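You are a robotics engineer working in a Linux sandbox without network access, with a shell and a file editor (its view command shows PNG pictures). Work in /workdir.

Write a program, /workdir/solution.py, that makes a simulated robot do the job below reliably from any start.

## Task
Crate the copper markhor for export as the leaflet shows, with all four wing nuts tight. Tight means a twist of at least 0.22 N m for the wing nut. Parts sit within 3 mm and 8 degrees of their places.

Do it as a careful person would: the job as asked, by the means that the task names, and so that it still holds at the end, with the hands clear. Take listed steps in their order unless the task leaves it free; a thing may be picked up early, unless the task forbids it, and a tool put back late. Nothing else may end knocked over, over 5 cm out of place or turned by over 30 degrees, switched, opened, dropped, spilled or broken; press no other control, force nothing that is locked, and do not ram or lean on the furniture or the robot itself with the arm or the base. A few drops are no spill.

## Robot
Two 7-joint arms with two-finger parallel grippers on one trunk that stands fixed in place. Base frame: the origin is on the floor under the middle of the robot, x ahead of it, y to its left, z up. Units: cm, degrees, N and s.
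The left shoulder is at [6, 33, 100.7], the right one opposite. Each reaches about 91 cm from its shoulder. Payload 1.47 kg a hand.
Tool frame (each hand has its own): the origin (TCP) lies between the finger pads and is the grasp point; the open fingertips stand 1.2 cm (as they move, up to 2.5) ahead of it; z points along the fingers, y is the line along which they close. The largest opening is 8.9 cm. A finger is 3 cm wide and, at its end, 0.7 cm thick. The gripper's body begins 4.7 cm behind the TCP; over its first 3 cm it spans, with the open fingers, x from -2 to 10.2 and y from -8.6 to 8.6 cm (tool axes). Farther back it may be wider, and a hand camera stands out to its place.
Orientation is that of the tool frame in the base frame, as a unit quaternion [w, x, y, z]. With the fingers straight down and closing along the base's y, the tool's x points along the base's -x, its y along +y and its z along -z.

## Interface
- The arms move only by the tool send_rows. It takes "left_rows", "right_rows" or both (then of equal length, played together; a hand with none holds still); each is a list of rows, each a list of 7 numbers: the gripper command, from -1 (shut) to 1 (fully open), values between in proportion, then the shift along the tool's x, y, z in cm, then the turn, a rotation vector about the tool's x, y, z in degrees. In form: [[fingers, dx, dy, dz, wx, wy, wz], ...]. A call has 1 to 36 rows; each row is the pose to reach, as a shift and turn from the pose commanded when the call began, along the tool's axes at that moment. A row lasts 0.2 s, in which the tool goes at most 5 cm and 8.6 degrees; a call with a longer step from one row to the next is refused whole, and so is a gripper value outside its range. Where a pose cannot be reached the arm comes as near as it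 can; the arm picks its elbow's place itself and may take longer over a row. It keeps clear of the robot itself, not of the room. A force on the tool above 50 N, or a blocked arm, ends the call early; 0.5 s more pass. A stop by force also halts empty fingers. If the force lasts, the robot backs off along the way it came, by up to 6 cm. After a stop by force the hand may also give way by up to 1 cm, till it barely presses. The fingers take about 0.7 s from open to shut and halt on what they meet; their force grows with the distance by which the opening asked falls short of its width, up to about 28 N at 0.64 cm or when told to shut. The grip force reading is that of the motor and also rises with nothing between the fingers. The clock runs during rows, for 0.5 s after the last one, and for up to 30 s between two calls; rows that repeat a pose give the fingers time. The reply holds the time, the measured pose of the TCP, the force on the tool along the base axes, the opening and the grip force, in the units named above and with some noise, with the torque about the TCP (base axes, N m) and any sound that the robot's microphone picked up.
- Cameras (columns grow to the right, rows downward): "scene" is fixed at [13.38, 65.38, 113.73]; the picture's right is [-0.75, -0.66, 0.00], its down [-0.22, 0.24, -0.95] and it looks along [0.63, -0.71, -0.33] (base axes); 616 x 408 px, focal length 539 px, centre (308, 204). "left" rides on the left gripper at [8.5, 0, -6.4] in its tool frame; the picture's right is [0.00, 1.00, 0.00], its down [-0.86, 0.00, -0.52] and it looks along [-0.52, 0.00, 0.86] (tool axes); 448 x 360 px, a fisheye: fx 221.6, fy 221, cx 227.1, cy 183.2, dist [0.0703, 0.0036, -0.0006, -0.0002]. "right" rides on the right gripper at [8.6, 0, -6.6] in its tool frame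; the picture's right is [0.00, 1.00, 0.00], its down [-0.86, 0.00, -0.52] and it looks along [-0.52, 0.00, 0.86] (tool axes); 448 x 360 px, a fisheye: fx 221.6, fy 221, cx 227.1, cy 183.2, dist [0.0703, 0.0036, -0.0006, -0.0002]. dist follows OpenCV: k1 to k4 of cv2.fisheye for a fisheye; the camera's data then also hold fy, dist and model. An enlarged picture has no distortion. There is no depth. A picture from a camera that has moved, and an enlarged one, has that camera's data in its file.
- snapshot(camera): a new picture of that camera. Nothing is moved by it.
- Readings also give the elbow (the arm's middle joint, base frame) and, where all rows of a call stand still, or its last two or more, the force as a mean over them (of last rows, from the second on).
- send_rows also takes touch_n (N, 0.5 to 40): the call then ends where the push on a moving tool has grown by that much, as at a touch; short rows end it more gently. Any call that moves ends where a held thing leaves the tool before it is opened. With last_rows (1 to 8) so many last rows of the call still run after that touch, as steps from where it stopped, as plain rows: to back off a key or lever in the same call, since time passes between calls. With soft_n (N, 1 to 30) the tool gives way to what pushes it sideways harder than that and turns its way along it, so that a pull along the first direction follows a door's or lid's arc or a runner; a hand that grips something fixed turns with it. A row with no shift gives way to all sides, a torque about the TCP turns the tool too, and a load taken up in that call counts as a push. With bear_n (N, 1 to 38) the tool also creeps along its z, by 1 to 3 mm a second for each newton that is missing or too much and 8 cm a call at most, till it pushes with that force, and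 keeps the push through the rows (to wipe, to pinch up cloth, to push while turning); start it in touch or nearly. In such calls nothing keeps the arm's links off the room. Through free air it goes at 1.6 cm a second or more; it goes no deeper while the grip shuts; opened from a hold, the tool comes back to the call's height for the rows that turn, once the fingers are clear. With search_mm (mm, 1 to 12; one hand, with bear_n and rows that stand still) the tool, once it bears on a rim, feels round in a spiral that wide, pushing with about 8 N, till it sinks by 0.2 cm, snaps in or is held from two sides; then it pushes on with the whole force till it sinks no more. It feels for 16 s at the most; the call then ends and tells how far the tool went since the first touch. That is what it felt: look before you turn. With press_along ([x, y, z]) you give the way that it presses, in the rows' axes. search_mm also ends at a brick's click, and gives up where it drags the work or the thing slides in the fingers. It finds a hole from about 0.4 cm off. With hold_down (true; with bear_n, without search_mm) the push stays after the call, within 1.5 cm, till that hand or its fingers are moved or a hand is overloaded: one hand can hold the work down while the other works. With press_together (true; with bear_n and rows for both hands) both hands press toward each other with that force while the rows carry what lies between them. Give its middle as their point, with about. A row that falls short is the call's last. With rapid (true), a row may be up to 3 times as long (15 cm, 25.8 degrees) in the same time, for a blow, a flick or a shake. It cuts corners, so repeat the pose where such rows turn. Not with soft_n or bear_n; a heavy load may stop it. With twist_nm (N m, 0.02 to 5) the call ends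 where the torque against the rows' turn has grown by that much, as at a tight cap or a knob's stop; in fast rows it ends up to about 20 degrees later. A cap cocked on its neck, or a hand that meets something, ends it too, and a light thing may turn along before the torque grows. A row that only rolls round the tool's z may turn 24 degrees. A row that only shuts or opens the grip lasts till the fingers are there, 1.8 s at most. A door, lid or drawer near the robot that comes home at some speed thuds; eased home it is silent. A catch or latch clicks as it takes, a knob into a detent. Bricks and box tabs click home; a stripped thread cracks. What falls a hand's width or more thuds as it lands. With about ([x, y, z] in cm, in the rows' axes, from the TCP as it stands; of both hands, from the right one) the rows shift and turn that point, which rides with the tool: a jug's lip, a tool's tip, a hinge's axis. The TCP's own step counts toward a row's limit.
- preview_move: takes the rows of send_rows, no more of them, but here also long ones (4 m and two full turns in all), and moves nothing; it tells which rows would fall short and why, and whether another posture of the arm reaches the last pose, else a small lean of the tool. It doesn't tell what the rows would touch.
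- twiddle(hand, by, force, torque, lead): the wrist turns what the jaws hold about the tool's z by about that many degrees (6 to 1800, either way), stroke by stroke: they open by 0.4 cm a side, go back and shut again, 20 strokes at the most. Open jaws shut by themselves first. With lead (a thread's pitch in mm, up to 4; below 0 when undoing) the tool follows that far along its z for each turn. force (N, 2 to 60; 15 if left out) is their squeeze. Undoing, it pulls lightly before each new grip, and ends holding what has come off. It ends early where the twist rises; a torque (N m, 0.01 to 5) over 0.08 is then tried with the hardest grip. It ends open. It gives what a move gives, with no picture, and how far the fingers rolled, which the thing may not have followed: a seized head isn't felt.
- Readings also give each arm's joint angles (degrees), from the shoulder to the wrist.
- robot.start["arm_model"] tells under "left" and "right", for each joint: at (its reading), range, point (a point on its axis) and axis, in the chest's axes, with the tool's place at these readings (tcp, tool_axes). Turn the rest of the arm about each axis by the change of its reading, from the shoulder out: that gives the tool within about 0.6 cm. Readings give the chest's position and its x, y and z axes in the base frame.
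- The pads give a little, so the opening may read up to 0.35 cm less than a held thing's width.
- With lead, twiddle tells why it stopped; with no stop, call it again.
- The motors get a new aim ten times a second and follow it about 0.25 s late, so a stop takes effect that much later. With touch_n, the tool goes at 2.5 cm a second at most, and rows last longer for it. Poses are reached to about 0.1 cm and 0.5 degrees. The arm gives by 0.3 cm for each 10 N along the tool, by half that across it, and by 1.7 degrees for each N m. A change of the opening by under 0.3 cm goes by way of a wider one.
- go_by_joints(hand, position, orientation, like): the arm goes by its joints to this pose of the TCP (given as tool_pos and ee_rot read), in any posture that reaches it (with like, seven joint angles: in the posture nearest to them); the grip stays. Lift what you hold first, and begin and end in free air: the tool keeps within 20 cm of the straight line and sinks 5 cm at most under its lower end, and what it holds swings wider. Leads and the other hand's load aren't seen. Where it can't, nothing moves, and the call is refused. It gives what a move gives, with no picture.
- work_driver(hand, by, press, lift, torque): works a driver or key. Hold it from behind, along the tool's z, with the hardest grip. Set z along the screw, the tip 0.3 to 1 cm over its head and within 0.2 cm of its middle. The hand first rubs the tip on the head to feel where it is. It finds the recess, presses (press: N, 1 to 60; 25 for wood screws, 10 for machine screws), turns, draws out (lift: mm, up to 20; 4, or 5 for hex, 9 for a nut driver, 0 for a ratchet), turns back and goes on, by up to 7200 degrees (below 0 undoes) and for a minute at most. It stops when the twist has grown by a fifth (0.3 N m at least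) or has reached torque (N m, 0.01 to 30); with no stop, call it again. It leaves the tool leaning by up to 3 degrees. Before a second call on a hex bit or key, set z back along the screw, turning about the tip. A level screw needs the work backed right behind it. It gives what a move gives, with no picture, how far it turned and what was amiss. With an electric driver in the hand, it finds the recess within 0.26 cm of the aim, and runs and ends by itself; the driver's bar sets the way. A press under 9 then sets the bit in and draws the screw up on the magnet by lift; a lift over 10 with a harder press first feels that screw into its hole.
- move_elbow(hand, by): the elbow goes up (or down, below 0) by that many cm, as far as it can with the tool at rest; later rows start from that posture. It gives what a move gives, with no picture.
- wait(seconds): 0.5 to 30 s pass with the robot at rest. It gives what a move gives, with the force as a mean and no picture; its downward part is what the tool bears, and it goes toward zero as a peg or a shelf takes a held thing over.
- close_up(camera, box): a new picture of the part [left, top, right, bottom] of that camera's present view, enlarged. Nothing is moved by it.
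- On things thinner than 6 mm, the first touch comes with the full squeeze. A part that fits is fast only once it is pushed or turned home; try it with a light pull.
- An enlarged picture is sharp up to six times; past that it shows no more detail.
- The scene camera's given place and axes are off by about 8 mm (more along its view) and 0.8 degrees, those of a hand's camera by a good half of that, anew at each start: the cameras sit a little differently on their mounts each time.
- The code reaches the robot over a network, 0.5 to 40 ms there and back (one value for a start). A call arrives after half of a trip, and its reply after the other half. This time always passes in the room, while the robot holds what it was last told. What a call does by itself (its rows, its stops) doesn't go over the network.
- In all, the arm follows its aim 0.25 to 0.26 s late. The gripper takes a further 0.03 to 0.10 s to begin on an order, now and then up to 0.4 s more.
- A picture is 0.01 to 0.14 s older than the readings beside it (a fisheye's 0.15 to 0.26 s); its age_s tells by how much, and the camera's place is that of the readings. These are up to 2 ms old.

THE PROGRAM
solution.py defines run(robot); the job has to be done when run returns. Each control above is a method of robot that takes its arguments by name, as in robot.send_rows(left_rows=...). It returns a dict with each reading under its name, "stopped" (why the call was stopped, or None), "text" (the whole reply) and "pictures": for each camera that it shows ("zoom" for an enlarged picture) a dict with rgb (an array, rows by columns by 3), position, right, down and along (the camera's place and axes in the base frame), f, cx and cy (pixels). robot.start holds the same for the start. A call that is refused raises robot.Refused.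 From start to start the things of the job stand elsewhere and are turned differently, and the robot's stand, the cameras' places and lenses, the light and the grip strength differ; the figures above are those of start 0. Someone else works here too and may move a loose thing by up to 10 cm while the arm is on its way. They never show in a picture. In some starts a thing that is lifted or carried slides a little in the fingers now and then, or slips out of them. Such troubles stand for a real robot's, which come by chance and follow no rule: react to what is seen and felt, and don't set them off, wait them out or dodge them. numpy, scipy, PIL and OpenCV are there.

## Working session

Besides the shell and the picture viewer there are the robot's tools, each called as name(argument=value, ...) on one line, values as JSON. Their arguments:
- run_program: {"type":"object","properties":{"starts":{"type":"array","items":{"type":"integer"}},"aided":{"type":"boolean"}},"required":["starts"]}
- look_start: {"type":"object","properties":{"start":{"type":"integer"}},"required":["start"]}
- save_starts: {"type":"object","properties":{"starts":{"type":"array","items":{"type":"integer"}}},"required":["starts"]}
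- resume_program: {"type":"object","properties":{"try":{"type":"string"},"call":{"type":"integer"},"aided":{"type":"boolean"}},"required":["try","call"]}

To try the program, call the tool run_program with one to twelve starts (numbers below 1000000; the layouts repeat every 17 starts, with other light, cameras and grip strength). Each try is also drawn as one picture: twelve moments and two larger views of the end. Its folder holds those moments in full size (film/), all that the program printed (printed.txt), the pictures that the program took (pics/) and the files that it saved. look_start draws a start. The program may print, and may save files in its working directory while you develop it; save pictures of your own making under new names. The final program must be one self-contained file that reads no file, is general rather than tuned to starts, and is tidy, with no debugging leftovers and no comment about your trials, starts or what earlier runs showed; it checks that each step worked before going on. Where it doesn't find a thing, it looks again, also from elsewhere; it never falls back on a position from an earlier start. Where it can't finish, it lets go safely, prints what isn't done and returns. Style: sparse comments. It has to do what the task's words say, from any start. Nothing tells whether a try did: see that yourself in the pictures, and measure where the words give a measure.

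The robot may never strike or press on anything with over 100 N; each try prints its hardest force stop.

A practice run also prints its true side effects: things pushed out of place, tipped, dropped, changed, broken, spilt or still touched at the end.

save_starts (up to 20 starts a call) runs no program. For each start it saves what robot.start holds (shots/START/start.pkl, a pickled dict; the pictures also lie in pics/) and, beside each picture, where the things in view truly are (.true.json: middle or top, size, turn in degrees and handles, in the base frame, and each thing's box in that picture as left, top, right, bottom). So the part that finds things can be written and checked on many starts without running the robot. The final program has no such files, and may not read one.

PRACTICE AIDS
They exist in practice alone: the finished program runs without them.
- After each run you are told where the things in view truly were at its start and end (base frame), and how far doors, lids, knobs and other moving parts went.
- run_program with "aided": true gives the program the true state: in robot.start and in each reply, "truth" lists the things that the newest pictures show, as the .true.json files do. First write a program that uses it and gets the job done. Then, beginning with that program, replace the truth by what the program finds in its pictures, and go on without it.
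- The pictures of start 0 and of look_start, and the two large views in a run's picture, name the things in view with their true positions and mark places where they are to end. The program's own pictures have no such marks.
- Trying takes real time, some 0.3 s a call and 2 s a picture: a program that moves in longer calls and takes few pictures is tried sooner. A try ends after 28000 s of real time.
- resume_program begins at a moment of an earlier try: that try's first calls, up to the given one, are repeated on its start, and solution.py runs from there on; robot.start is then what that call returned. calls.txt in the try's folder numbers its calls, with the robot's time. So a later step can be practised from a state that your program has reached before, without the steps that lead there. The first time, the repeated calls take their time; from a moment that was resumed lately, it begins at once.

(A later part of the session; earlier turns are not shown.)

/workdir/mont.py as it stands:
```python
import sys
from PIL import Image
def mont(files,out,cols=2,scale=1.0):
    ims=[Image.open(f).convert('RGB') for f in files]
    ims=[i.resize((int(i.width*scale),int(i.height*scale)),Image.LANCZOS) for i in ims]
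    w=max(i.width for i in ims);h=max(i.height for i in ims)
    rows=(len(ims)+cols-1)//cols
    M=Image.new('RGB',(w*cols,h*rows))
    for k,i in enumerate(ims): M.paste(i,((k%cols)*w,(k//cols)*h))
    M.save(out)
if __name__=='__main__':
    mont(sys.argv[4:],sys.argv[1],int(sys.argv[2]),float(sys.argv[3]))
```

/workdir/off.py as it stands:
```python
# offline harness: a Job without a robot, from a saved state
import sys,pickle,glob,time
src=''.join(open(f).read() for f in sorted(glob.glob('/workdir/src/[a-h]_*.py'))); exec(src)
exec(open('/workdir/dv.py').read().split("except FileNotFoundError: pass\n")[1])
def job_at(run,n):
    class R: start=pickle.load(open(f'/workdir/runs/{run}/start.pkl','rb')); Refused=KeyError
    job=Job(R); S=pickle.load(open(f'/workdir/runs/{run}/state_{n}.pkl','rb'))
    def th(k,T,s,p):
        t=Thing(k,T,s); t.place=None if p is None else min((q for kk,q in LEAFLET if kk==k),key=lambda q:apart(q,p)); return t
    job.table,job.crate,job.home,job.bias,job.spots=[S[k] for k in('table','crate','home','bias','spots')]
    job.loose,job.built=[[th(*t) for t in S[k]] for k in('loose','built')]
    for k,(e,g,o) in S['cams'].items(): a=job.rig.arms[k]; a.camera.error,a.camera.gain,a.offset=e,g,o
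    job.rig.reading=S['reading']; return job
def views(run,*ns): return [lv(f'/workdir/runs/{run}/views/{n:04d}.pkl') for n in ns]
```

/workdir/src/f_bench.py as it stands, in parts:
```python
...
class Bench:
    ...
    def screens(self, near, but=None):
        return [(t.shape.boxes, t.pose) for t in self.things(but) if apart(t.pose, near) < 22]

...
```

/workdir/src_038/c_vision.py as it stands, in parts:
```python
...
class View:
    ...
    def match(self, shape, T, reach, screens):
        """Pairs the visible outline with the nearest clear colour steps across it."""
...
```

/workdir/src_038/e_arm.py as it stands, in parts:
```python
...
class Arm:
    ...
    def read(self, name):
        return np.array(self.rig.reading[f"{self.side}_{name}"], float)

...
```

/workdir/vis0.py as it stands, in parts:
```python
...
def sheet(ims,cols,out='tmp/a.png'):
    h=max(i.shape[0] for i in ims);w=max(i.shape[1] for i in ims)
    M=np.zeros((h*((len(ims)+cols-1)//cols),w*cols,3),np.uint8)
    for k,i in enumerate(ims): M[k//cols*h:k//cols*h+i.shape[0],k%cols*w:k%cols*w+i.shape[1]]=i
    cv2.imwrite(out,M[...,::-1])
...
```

```bash
cd /workdir; ls runs/039_start201/show | awk -F_ '$1>=975&&$1<=1034' | tr '\n' ' '; d=runs/039_start201/show; python3 mont.py tmp/m.png 4 0.75 $(ls $d | awk -F_ '$1>=978&&$1<=1034' | grep wingnut | sed "s|^|$d/|")
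```

```text
0981_crate_l.jpg 0983_crate_lrod.jpg 0983_crate_rrod.jpg 0983_wingnut_l.jpg 0983_wingnut_r.jpg 0990_crate_l.jpg 0992_wingnut_l.jpg 0992_wingnut_r.jpg 0996_crate_l.jpg 0998_crate_lrod.jpg 0998_crate_rrod.jpg 0998_wingnut_l.jpg 0998_wingnut_r.jpg 1006_crate_l.jpg 1008_wingnut_l.jpg 1008_wingnut_r.jpg 1012_crate_l.jpg 1014_wingnut_l.jpg 1014_wingnut_r.jpg 1018_crate_r.jpg 1019_crate_r.jpg 1021_crate_r.jpg 1022_crate_l.jpg 1024_wingnut_l.jpg 1024_wingnut_r.jpg 1028_crate_l.jpg 1029_crate_l.jpg 1031_crate_l.jpg 1032_crate_r.jpg 1034_wingnut_l.jpg 1034_wingnut_r.jpg 
```

View /workdir/tmp/m.png

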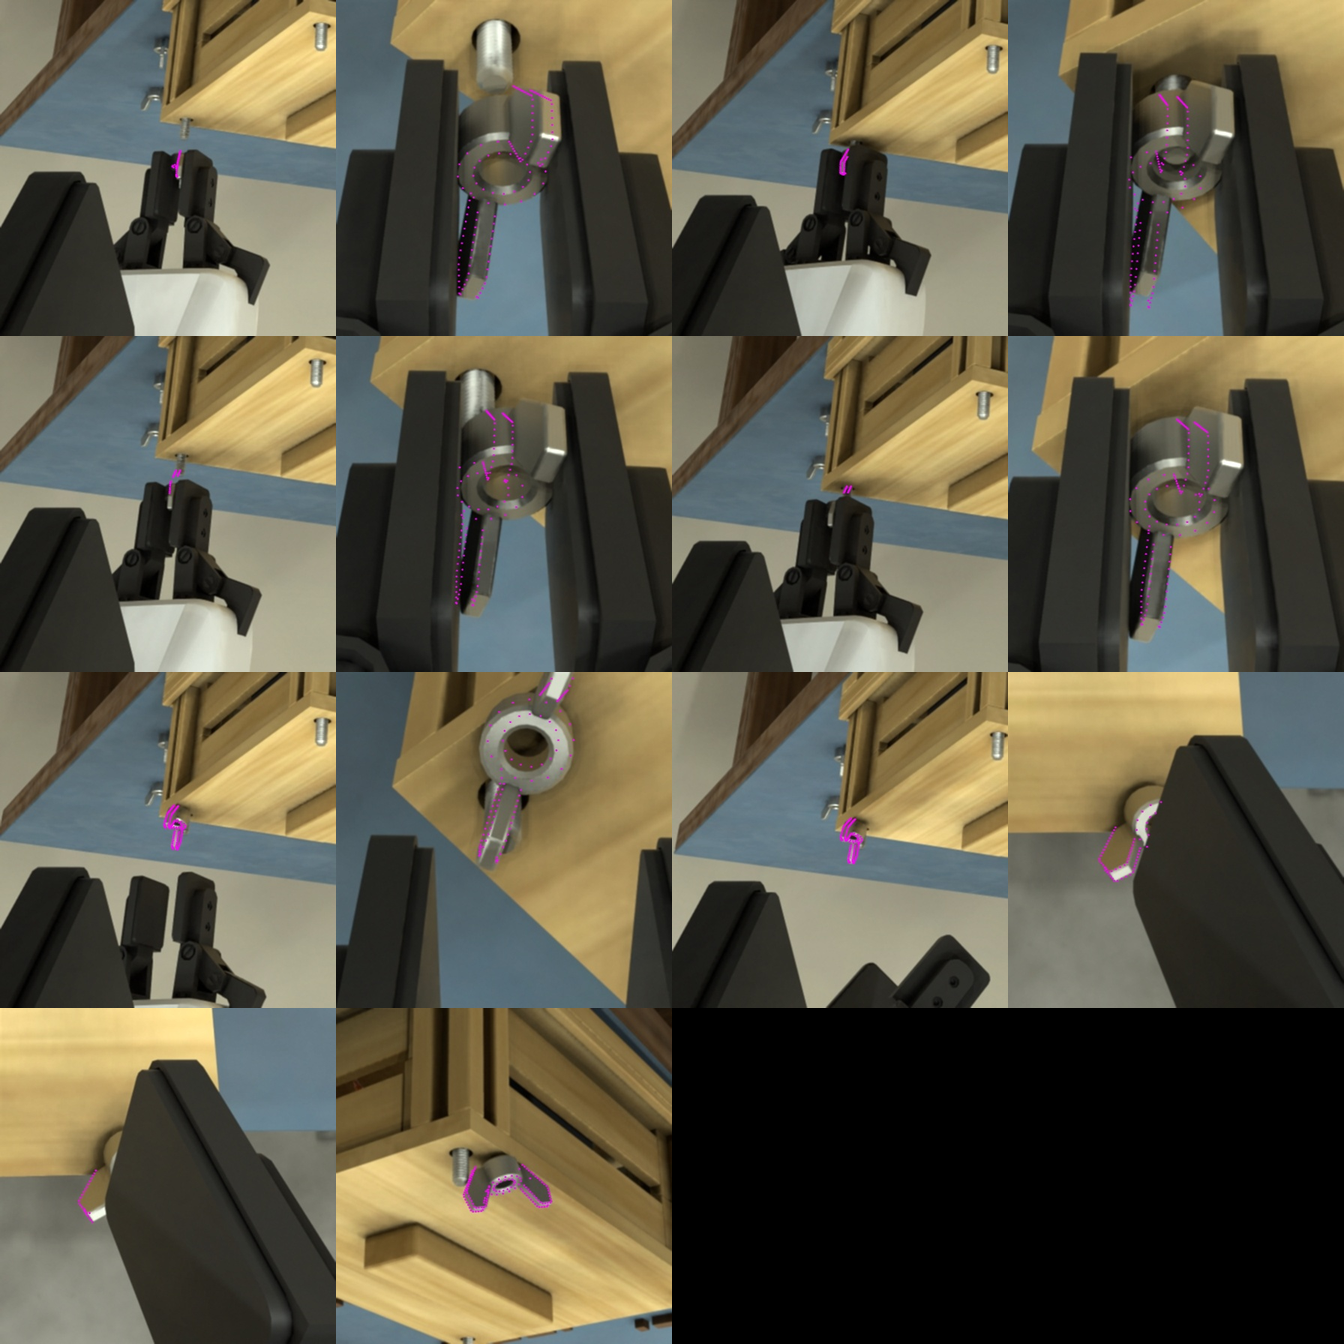

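```bash
cd /workdir; d=runs/039_start206/show; e=runs/039_start208/show; python3 mont.py tmp/m.png 5 0.62 $(ls $d | awk -F_ '$1>=770&&$1<=823' | grep wingnut_r | sed "s|^|$d/|") $(ls $e | awk -F_ '$1>=800&&$1<=895' | grep wingnut_r | sed "s|^|$e/|"); ls $e | awk -F_ '$1>=800&&$1<=895' | grep wingnut_r | tr '\n' ' ';  awk '$1>=800&&$1<=856' runs/039_start208/notes.txt | grep -v 'crate'
```

```text
0810_wingnut_r.jpg 0822_wingnut_r.jpg 0828_wingnut_r.jpg 0841_wingnut_r.jpg 0847_wingnut_r.jpg 0858_wingnut_r.jpg 0866_wingnut_r.jpg 0876_wingnut_r.jpg 0882_wingnut_r.jpg 0889_wingnut_r.jpg 0895_wingnut_r.jpg 802 gripped wing nut 1.42 <-0.04 -0.10 0.02|-0.2 0.0 -0.0> [0.60 0.20 0.00]
808    shares [0.69]
810    shares [0.91]
810    shares [0.60]
810 rod 0.91 0.60 [-0.03 -0.03 0.00] [-0.26 -0.02 0.00]
810    shares [0.69 0.95]
810 sight wing nut 0.81 <-0.40 -0.01 -0.11|-0.0 -0.1 -1.5>
816 down <0.05 -0.02 0.49|0.3 0.1 0.2> [0.40 -0.60 0.00]
817   ~ row 3 (right hand): it sank and bears again, or is held from two sides []
817 felt [0.00 0.31 -0.32] [-2.30 -1.70 1.00]
818 down <0.27 -0.25 0.18|-0.1 0.1 -0.3> [-2.30 -0.60 1.10]
820    shares [0.68]
822    shares [0.99 0.85]
822 sight wing nut 0.92 <0.30 -0.03 -0.01|-0.0 0.1 0.5>
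822   off wing nut [0.70 0.39 0.18 1.87]
826    shares [0.66]
828    shares [1.00]
828    shares [0.56]
828 rod 1.00 0.56 [-0.04 -0.09 0.00] [-0.26 -0.04 0.00]
828    shares [0.74 0.98]
828 sight wing nut 0.86 <-0.33 -0.02 0.01|-0.1 -0.1 -1.7>
835 down <0.02 -0.06 0.35|-0.1 0.1 0.0> [-0.20 0.40 0.30]
836   ~ row 3 (right hand): it sank and bears again, or is held from two sides []
836 felt [0.24 -0.33 -0.61] [0.80 -0.10 0.40]
837 down <-0.28 0.01 -0.25|0.1 -0.2 0.0> [-1.80 1.40 0.80]
839    shares [0.66]
841    shares [0.78 0.93]
841 sight wing nut 0.85 <-0.06 0.09 0.02|-0.1 -0.2 -4.8>
841   off wing nut [0.60 0.13 0.24 2.58]
845    shares [0.49]
847    shares [0.75]
847    shares [0.35]
847 rod 0.75 0.60 [0.04 -0.34 0.00] [-1.00 -0.72 0.00]
847    shares [0.71 0.95]
847 sight wing nut 0.82 <-0.48 0.27 -0.26|-0.1 -0.2 -9.1>
854 down <-0.07 0.07 0.14|0.2 -0.0 0.2> [-1.50 0.10 0.70]
856    shares [0.67]
```

View /workdir/tmp/m.png

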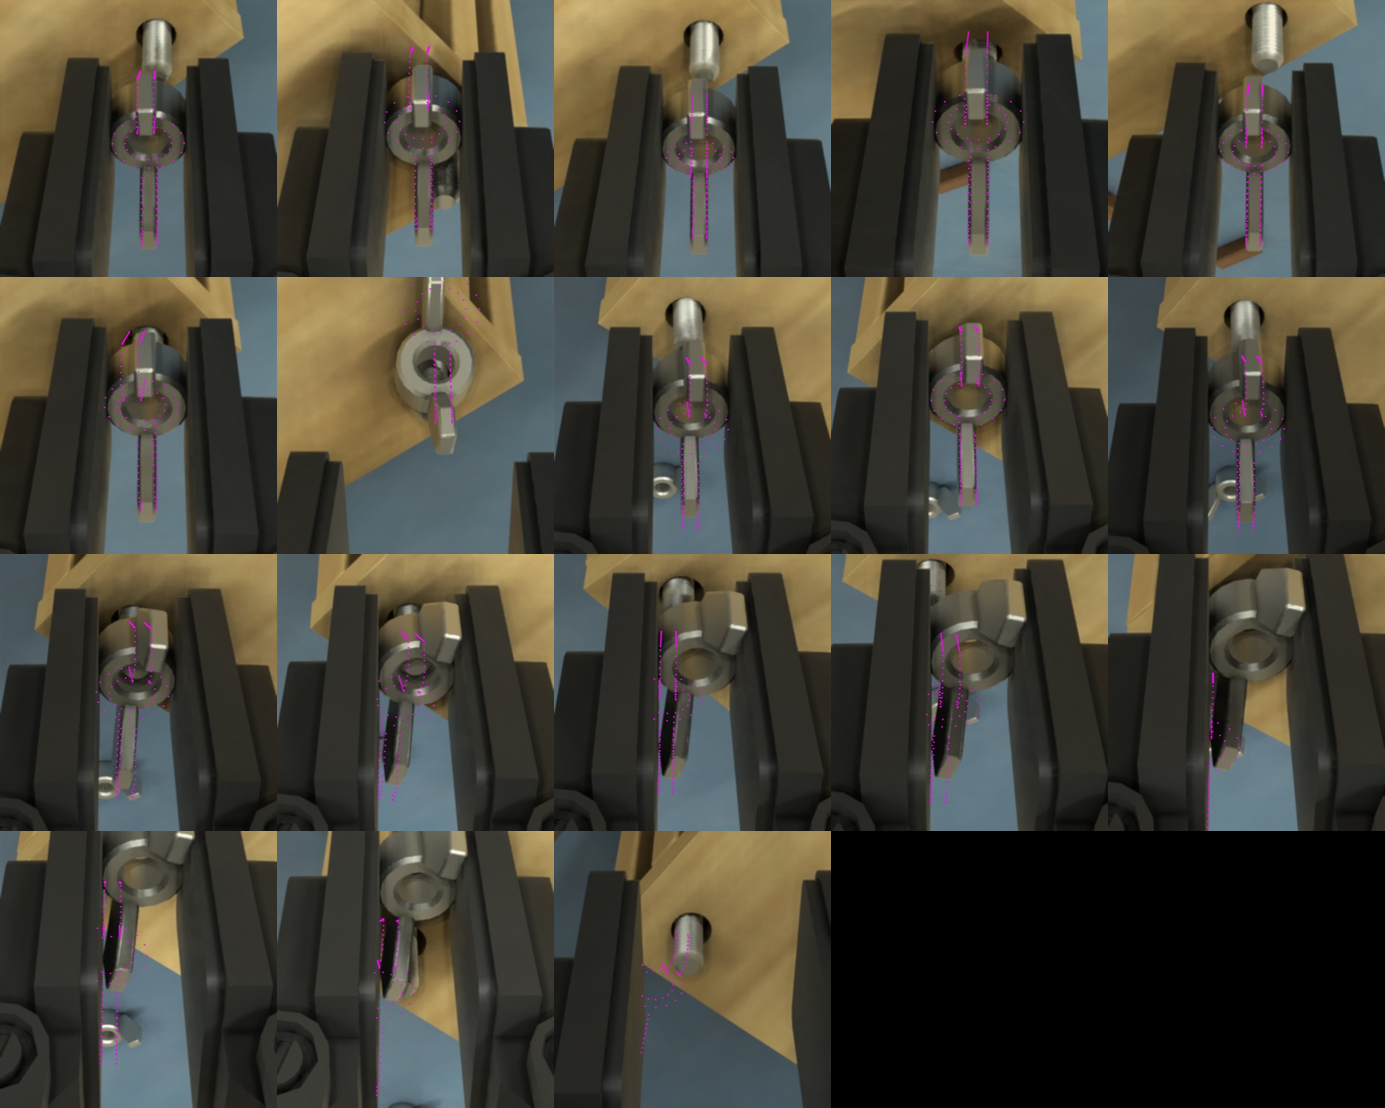

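```bash
cd /workdir; sed -n 118,208p src/a_geom.py; cat dv.py
```

```text
    a, b = np.array(a, float), np.array(b, float)
    n = max(1, int(norm(b[:3] - a[:3]) / step))
    return a + (b - a) * ((np.arange(n) + 0.5) / n)[:, None]


def points_in(box):
    spans = [along([low], [high], 0.8)[:, 0] for low, high in box]
    return np.array(list(itertools.product(*spans)))


class Shape:
    """A part as boxes, level rings (x, y, z, radius), lines and round limbs (two such rings)."""

    def __init__(self, boxes=(), rings=(), lines=(), limbs=(), cover=(), step=0.3, period=180, height=0, colour=None):
        """It looks the same when turned by the period and, if it has a height, when upside down."""
        self.colour = colour
        flips = [np.eye(4)] + [pose((0, 0, height), (180, 0, 0))] * bool(height)
        self.turns = [flip @ flat(yaw=yaw) for flip in flips for yaw in range(0, 360, period)]
        self.boxes = as_boxes(list(boxes) + list(cover))
        rows = [row for box in as_boxes(boxes) for row in self.box_edges(box, step)]
        for x, y, z, r in rings:
            for a in np.linspace(0, 2 * np.pi, 16, endpoint=False):
                rows.append([x + r * np.cos(a), y + r * np.sin(a), z, -np.sin(a), np.cos(a), 0, 0, 0, 0.02])
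        for a, b in lines:
            rows += [[*p, *unit(np.subtract(b, a)), 0, 0, 0.02] for p in along(a, b, step)]
        self.edges = np.array(rows).reshape(-1, 9)
        self.balls = np.array([[*p, *unit(np.subtract(b, a)[:3]), k] for k, (a, b) in enumerate(limbs)
                               for p in along(a, b, step)]).reshape(-1, 8)
        self.inner = np.concatenate([self.balls[:, :3], *map(points_in, self.boxes)])
        self.core = np.c_[self.inner, -self.gap(self.inner)]
        self.finish()

    def finish(self):
        self.hull = np.r_[np.c_[self.edges[::2, :3], np.zeros(len(self.edges[::2]))], self.balls[:, :4]]
        self.body = np.r_[self.edges[:, :3], self.balls[:, :3], corners_of(self.boxes).reshape(-1, 3)]
        self.bounds = np.array([self.body.min(0), self.body.max(0)])
        self.corners = corners_of([self.bounds.T])
        self.middle = self.bounds.mean(0)

    def joined(self, other, T, seen=True):
        """With another shape added, at a pose that is square to the axes; unless seen it only hides."""
        whole = copy.copy(self)
        corners = apply(T, other.boxes.transpose(0, 2, 1)).transpose(0, 2, 1)
        whole.boxes = np.r_[self.boxes, np.sort(corners, axis=2)]
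        if seen:
            edges = other.edges.reshape(-1, 3, 3) @ T[:3, :3].T
            edges[:, 0] += T[:3, 3]
            whole.edges = np.r_[self.edges, edges.reshape(-1, 9)]
        whole.finish()
        return whole

    def resting(self, turn, floor=0):
        """The pose in which it lies turned so, over the origin and with its lowest point on the floor."""
        T = pose(turn=turn)
        T[:3, 3] = -apply(T, self.middle)
        return lifted(T, floor - apply(T, self.body)[:, 2].min())

    def gap(self, points, axes=3):
        """How far the points are from the shape; with two axes, as seen from above."""
        to_balls = norm(points[:, None, :axes] - self.balls[:, :axes]) - self.balls[:, 3]
        return np.minimum(-depth_in(points[:, :axes], self.boxes[:, :axes]), to_balls.min(1, initial=99))

    def misfit(self, T, goal):
        """How far the pose is from the goal: along x and y, in height at the worst corner, and in angle."""
        off = min((inverse(goal) @ T @ turn for turn in self.turns), key=lambda D: norm(turn_of(D)))
        shifts = apply(off, self.corners) - self.corners
        return abs(np.r_[shifts.mean(0)[:2], abs(shifts[:, 2]).max(), norm(turn_of(off))])

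    def box_edges(self, box, step):
        axes = np.eye(3)
        for i, j, k in (0, 1, 2), (1, 2, 0), (2, 0, 1):
            for sj, sk in itertools.product((0, 1), repeat=2):
                base = axes[j] * box[j, sj] + axes[k] * box[k, sk]
                points = along(base + axes[i] * box[i, 0], base + axes[i] * box[i, 1], step)
                u, v = 0.02 * axes[j] * (2 * sj - 1), 0.02 * axes[k] * (2 * sk - 1)
                sharp = np.all([depth_in(points + d, self.boxes) < 0 for d in (u - v, v - u, u + v)], 0)
                yield from ([*p, *axes[i], *(u + v)] for p in points[sharp])

    def outline(self, eye):
        """Points and directions of the edges seen from the eye."""
        edges = self.edges[~hidden(self.edges[:, :3] + self.edges[:, 6:], eye, self.boxes), :6]
        if len(self.balls):
            centre, radius, axis, limb = np.split(self.balls, [3, 4, 7], axis=1)
            side = radius * unit(np.cross(eye - centre, axis))
            rim, axis, limb = np.r_[centre + side, centre - side], np.r_[axis, -axis], np.r_[limb, limb]
            off = norm(np.cross(centre[None] - rim[:, None], unit(eye - rim)[:, None]))
            covered = ((off < radius.T - 0.02) & (limb != limb[:len(centre)].T)).any(1)
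            edges = np.r_[edges, np.c_[rim, axis][~covered & ~hidden(rim, eye, self.boxes)]]
        return edges[:, :3], edges[:, 3:]


import pickle,glob,time,json,sys
for f in('a_geom','b_parts','c_vision','d_find','e_arm','f_bench'):
    try: exec(open(f'/workdir/src/{f}.py').read())
    except FileNotFoundError: pass
def note(*a): pass
def show(*a,**k): pass
np.set_printoptions(suppress=True,linewidth=170,precision=2)
def sheet(ims,cols,out='tmp/a.png',scale=1):
    h=max(i.shape[0] for i in ims);w=max(i.shape[1] for i in ims)
    M=np.zeros((h*((len(ims)+cols-1)//cols),w*cols,3),np.uint8)
    for k,i in enumerate(ims): M[k//cols*h:k//cols*h+i.shape[0],k%cols*w:k%cols*w+i.shape[1]]=i
    if scale!=1: M=cv2.resize(M,None,fx=scale,fy=scale,interpolation=cv2.INTER_AREA)
    cv2.imwrite(out,M[...,::-1])
class Cam:
    def __init__(s,name): s.error=np.eye(4); s.name=name; s.gain=np.ones(3,np.float32)
def load(run):
    L=pickle.load(open(run+'/log.pkl','rb')); C={k:Cam(k) for k in('left','right','scene')}; V=[]
    for P in L:
        v=View(P,C[P['cam']],[(gripper_boxes(w,.2),T) for w,T in P['tools'].values()]); v.P=P; V.append(v)
    return V,C
def overlay(v,things,screens=(),scale=1):
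    im=cv2.resize(v.P['rgb'],None,fx=scale,fy=scale,interpolation=cv2.INTER_CUBIC)
    for S,T in things:
        X=apply(T,S.outline(apply(inverse(T),v.eye))[0]); X=X[v.shows(X,screens)]
        for u in (v.pixels(X)+.5)*scale-.5: cv2.circle(im,tuple(np.round(u*16).astype(int)),12,(255,0,255),-1,cv2.LINE_AA,4)
    return im
def lv(f):
    d=pickle.load(open(f,'rb')); c=Cam(d['name']); c.error,c.gain=d['error'],d['gain']; v=View(d['P'],c,d['screens']); v.P=d['P']; v.given=d.get('given',v.given); return v
```

```bash
cd /workdir; for s in 200 202 203 204 205 207 209 210 211; do echo $s; grep -E 'sight wing|off wing|felt \[|gripped wing' runs/039_start$s/notes.txt | awk '/gripped wing/{on=1} on' | sed -E 's/^[0-9]+ gripped wing.*/\n G/; s/^[0-9]+ sight wing nut ([0-9.]+) <([^ ]+) [^ ]+ ([^|]+)\|[^ ]+ ([^ ]+) ([^>]+)>/ \1(\2,\3,p\4,y\5)/; s/^[0-9]+   off wing nut \[([^ ]+) ([^ ]+) ([^ ]+) .*/[\1 \2 \3]/; s/^[0-9]+ felt.*/ FELT/' | tr '\n' '~' | sed 's/~~/\n/g; s/~//g'; echo; done
```

```text
200
 G
 G 0.91(0.03,0.02,p-0.0,y-0.1) 0.92(-0.06,-0.03,p-0.1,y0.0)[0.07 0.13 0.06] 0.90(-0.15,-0.04,p0.7,y0.7)[0.00 0.17 0.26]
 G 0.89(0.09,0.26,p-0.1,y0.4) FELT 0.96(0.17,0.16,p0.9,y-0.3)[0.02 0.08 0.10] 0.91(-0.12,0.05,p1.0,y-1.1)[0.12 0.01 0.36]
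 G 0.93(0.17,0.29,p-0.0,y1.2) 0.95(-0.01,0.01,p0.0,y0.2)[0.09 0.04 0.04] 0.94(-0.05,0.02,p-0.0,y-0.7)[0.04 0.03 0.30]
 G 0.94(0.06,0.20,p0.1,y0.7) 0.93(0.01,0.01,p0.1,y-0.0)[0.21 0.01 0.03] 0.89(-0.23,-0.04,p-0.1,y-1.2)[0.12 0.17 0.24]
202
 G 0.89(-0.11,0.07,p-0.5,y0.3) FELT 0.96(0.02,0.00,p0.1,y0.6)[0.20 0.09 0.11] 0.93(-0.19,-0.12,p-0.3,y0.4)[0.06 0.21 0.17]
 G 0.91(-0.02,0.08,p0.5,y0.5) 0.89(0.22,0.07,p0.4,y0.2)[0.01 0.06 0.05] 0.90(-0.05,0.01,p0.9,y-1.0)[0.04 0.00 0.32]
 G 0.96(0.02,0.05,p0.3,y-0.6) 0.89(0.08,0.02,p0.1,y-0.5)[0.04 0.05 0.01] 0.89(0.09,0.03,p-0.2,y-0.4)[0.04 0.08 0.32]
 G
 G 0.95(-0.03,0.01,p-0.0,y-0.5) 0.97(-0.14,-0.09,p-0.0,y-1.8)[0.28 0.09 0.09] 0.86(-0.25,-0.10,p-0.5,y-0.6)[0.10 0.25 0.21]
203
 G 0.96(0.27,0.18,p0.2,y1.5) FELT 0.94(-0.37,-0.11,p-0.5,y-1.0)[0.38 0.17 0.26] 0.91(-0.29,-0.22,p-0.9,y-2.4)[0.09 0.34 0.09]
 G 0.81(0.42,0.11,p-0.1,y2.7) FELT 0.95(-0.44,-0.05,p-0.1,y0.9)[0.18 0.00 0.03] 0.90(-0.26,-0.14,p-0.7,y-1.4)[0.23 0.19 0.16]
 G 0.93(-0.03,-0.06,p0.0,y-0.5) 0.93(-0.01,-0.00,p0.3,y-0.0)[0.03 0.01 0.09] 0.92(-0.07,0.01,p1.2,y1.0)[0.01 0.06 0.33]
 G 0.95(0.08,0.14,p0.1,y1.3) FELT 0.85(-0.00,0.05,p0.0,y-2.7)[0.24 0.10 0.05] 0.78(-0.35,-0.13,p-4.9,y-8.8)[0.30 0.33 0.30]
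204
 G 0.91(0.34,0.23,p0.2,y-0.5) 0.97(-0.13,0.07,p0.0,y-0.9)[0.07 0.04 0.02] 0.93(-0.09,-0.01,p-0.2,y-0.5)[0.07 0.05 0.28]
 G 0.96(0.14,0.20,p0.0,y0.6) 0.86(0.35,0.09,p0.3,y1.9)[0.40 0.17 0.17] 0.82(0.46,0.17,p0.9,y0.4)[0.30 0.42 0.48]
 G 0.95(0.23,0.28,p-0.1,y0.7) 0.93(0.02,0.07,p0.4,y0.7)[0.13 0.08 0.16] 0.93(0.09,0.18,p1.1,y-0.6)[0.07 0.08 0.49]
 G 0.96(0.07,0.12,p0.1,y-1.1) FELT 0.82(0.08,0.09,p0.2,y-1.1)[0.09 0.13 0.03] 0.87(-0.00,0.21,p-0.1,y0.8)[0.08 0.06 0.50]
205
 G 0.94(-0.08,0.05,p0.0,y-1.6) 0.94(0.10,0.10,p0.3,y-0.6)[0.02 0.21 0.03] 0.88(0.16,-0.01,p0.7,y0.1)[0.27 0.02 0.29]
 G 0.93(0.15,0.25,p0.3,y0.9) 0.91(-0.08,-0.04,p0.0,y0.3)[0.14 0.03 0.11] 0.84(-0.19,-0.17,p-0.7,y-1.6)[0.11 0.14 0.14]
 G
 G 0.99(-0.18,-0.13,p-0.0,y-0.7) FELT 0.97(-0.06,-0.02,p-0.3,y-3.3)[0.29 0.11 0.04] 0.92(0.29,-0.02,p-0.4,y-3.5)[0.21 0.21 0.29]
 G 0.93(-0.11,-0.01,p0.0,y0.2) 0.83(-0.08,-0.08,p-0.1,y-2.6)[0.22 0.11 0.09] 0.80(-0.17,-0.08,p-0.3,y-2.4)[0.05 0.19 0.22]
207
 G 0.85(-0.01,0.09,p-0.1,y-0.2) 0.92(0.04,0.02,p0.1,y1.4)[0.07 0.07 0.01] 0.91(0.04,-0.06,p-0.2,y0.5)[0.02 0.02 0.22]
 G 0.94(0.18,0.18,p-0.3,y1.2) 0.89(0.04,-0.02,p0.1,y3.7)[0.03 0.03 0.03] 0.86(0.15,0.04,p1.0,y-0.1)[0.06 0.11 0.35]
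 G 0.94(0.20,0.26,p-0.2,y1.9) 0.97(0.07,0.10,p0.2,y2.0)[0.04 0.01 0.03] 0.91(0.16,0.06,p0.0,y-0.7)[0.13 0.12 0.34]
 G 0.93(0.03,0.15,p0.1,y-0.0) 0.93(0.01,0.01,p0.0,y0.5)[0.10 0.02 0.02] 0.95(-0.11,0.01,p0.1,y0.3)[0.08 0.06 0.30]
209
 G 0.97(0.02,0.16,p0.2,y-1.3) FELT 0.97(0.01,0.01,p0.3,y-0.8)[0.12 0.10 0.03] 0.93(-0.14,0.02,p1.1,y0.3)[0.02 0.20 0.33]
 G 0.89(0.05,0.16,p-0.4,y-1.8) FELT 0.93(0.00,0.02,p0.1,y-1.9)[0.15 0.09 0.04] 0.94(-0.14,0.00,p0.8,y-0.2)[0.17 0.10 0.30]
 G 0.95(0.00,-0.02,p0.0,y1.1) 0.93(-0.04,-0.04,p-0.2,y1.3)[0.10 0.04 0.02] 0.94(-0.04,0.04,p-0.1,y-0.2)[0.01 0.04 0.33]
 G 0.95(0.00,0.17,p0.2,y0.7) FELT 0.90(0.04,0.03,p0.1,y-0.0)[0.29 0.03 0.08] 0.90(-0.27,-0.03,p0.1,y-0.5)[0.13 0.20 0.26]
210
 G
 G 0.88(-0.10,-0.02,p-0.2,y-0.8) 0.99(-0.16,-0.17,p0.0,y-0.1)[0.16 0.11 0.05] 0.95(-0.18,-0.05,p-0.6,y0.6)[0.04 0.22 0.25]
 G 0.95(0.05,0.10,p0.5,y-0.4) 0.96(0.05,0.07,p0.3,y-0.6)[0.07 0.06 0.03] 0.91(-0.20,-0.04,p0.9,y-0.1)[0.17 0.09 0.27]
 G 0.96(0.13,0.17,p0.7,y0.9) 0.94(-0.01,0.03,p-0.1,y-0.0)[0.05 0.04 0.03] 0.94(-0.04,0.06,p0.3,y-1.1)[0.01 0.06 0.35]
 G 0.88(0.18,0.10,p0.3,y2.2) FELT 0.90(-0.06,-0.07,p0.2,y-8.6)[0.18 0.12 0.13] 0.94(-0.23,-0.04,p-0.5,y-4.2)[0.12 0.21 0.26]
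211
 G 0.95(0.06,0.15,p0.1,y-0.2) 0.96(-0.01,0.01,p0.1,y-0.4)[0.12 0.14 0.08] 0.87(-0.10,-0.04,p1.1,y0.1)[0.01 0.16 0.27]
 G 0.95(0.01,0.06,p0.2,y-0.5) FELT 0.94(0.01,0.01,p0.2,y-0.5)[0.05 0.02 0.00] 0.88(-0.09,-0.02,p1.1,y0.2)[0.07 0.02 0.30]
 G 0.97(-0.06,-0.01,p0.1,y0.3) 0.95(0.02,-0.02,p-0.4,y-0.0)[0.02 0.00 0.05] 0.92(0.00,0.00,p-0.8,y-0.5)[0.00 0.01 0.31]
 G 0.79(-0.02,0.16,p0.1,y-0.6) FELT 0.96(0.12,0.10,p0.1,y-0.3)[0.15 0.04 0.04] 0.95(-0.16,-0.05,p-0.2,y0.5)[0.08 0.17 0.24]
```

```bash
cd /workdir; cat > tmp/nutset.py <<'E'
exec(open('/workdir/off.py').read())
import re,os
def nutset(pattern='039_*'):
    out=[]
    for d in sorted(glob.glob('/workdir/runs/'+pattern)):
        if not os.path.exists(d+'/notes.txt'): continue
        L=open(d+'/notes.txt').read().split('\n'); k=0
        for l in L:
            if ' check wing nut' in l: out.append((os.path.basename(d),int(l.split()[0]),'check',0)); k=0
            if ' sight wing nut' in l: out.append((os.path.basename(d),int(l.split()[0])-1,'sight',k)); k+=1
            if re.match(r'\d+ nut \[',l): out.append((os.path.basename(d),int(l.split()[0]),'nut',0))
    return out
def tool_of(v): return v.screens[0 if v.camera.name=='left' else 1][1]
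def width_of(v): return 2*(v.screens[0 if v.camera.name=='left' else 1][0][8][1,0]+0.2-0.26)
if __name__=='__main__':
    V=views('039_start201',982,1013,1034)+views('039_start206',772)+views('039_start208',846,888)
    ims=[]
    for v in V:
        print(v.camera.name,v.P['rgb'].shape,v.focal,width_of(v))
        ims.append(cv2.resize(v.P['rgb'],(660,660),interpolation=cv2.INTER_CUBIC))
    sheet(ims,3,'/workdir/tmp/a.png')
E
python3 tmp/nutset.py
```

```text
right (448, 448, 3) [1093.8 1093.8] 1.3199999999999998
right (448, 448, 3) [1337.5 1337.5] 2.38
right (448, 448, 3) [1387.9 1387.9] 8.87
right (448, 448, 3) [1121.1 1121.1] 1.42
right (448, 448, 3) [1167.9 1167.9] 1.37
right (448, 448, 3) [1185. 1185.] 1.37
```

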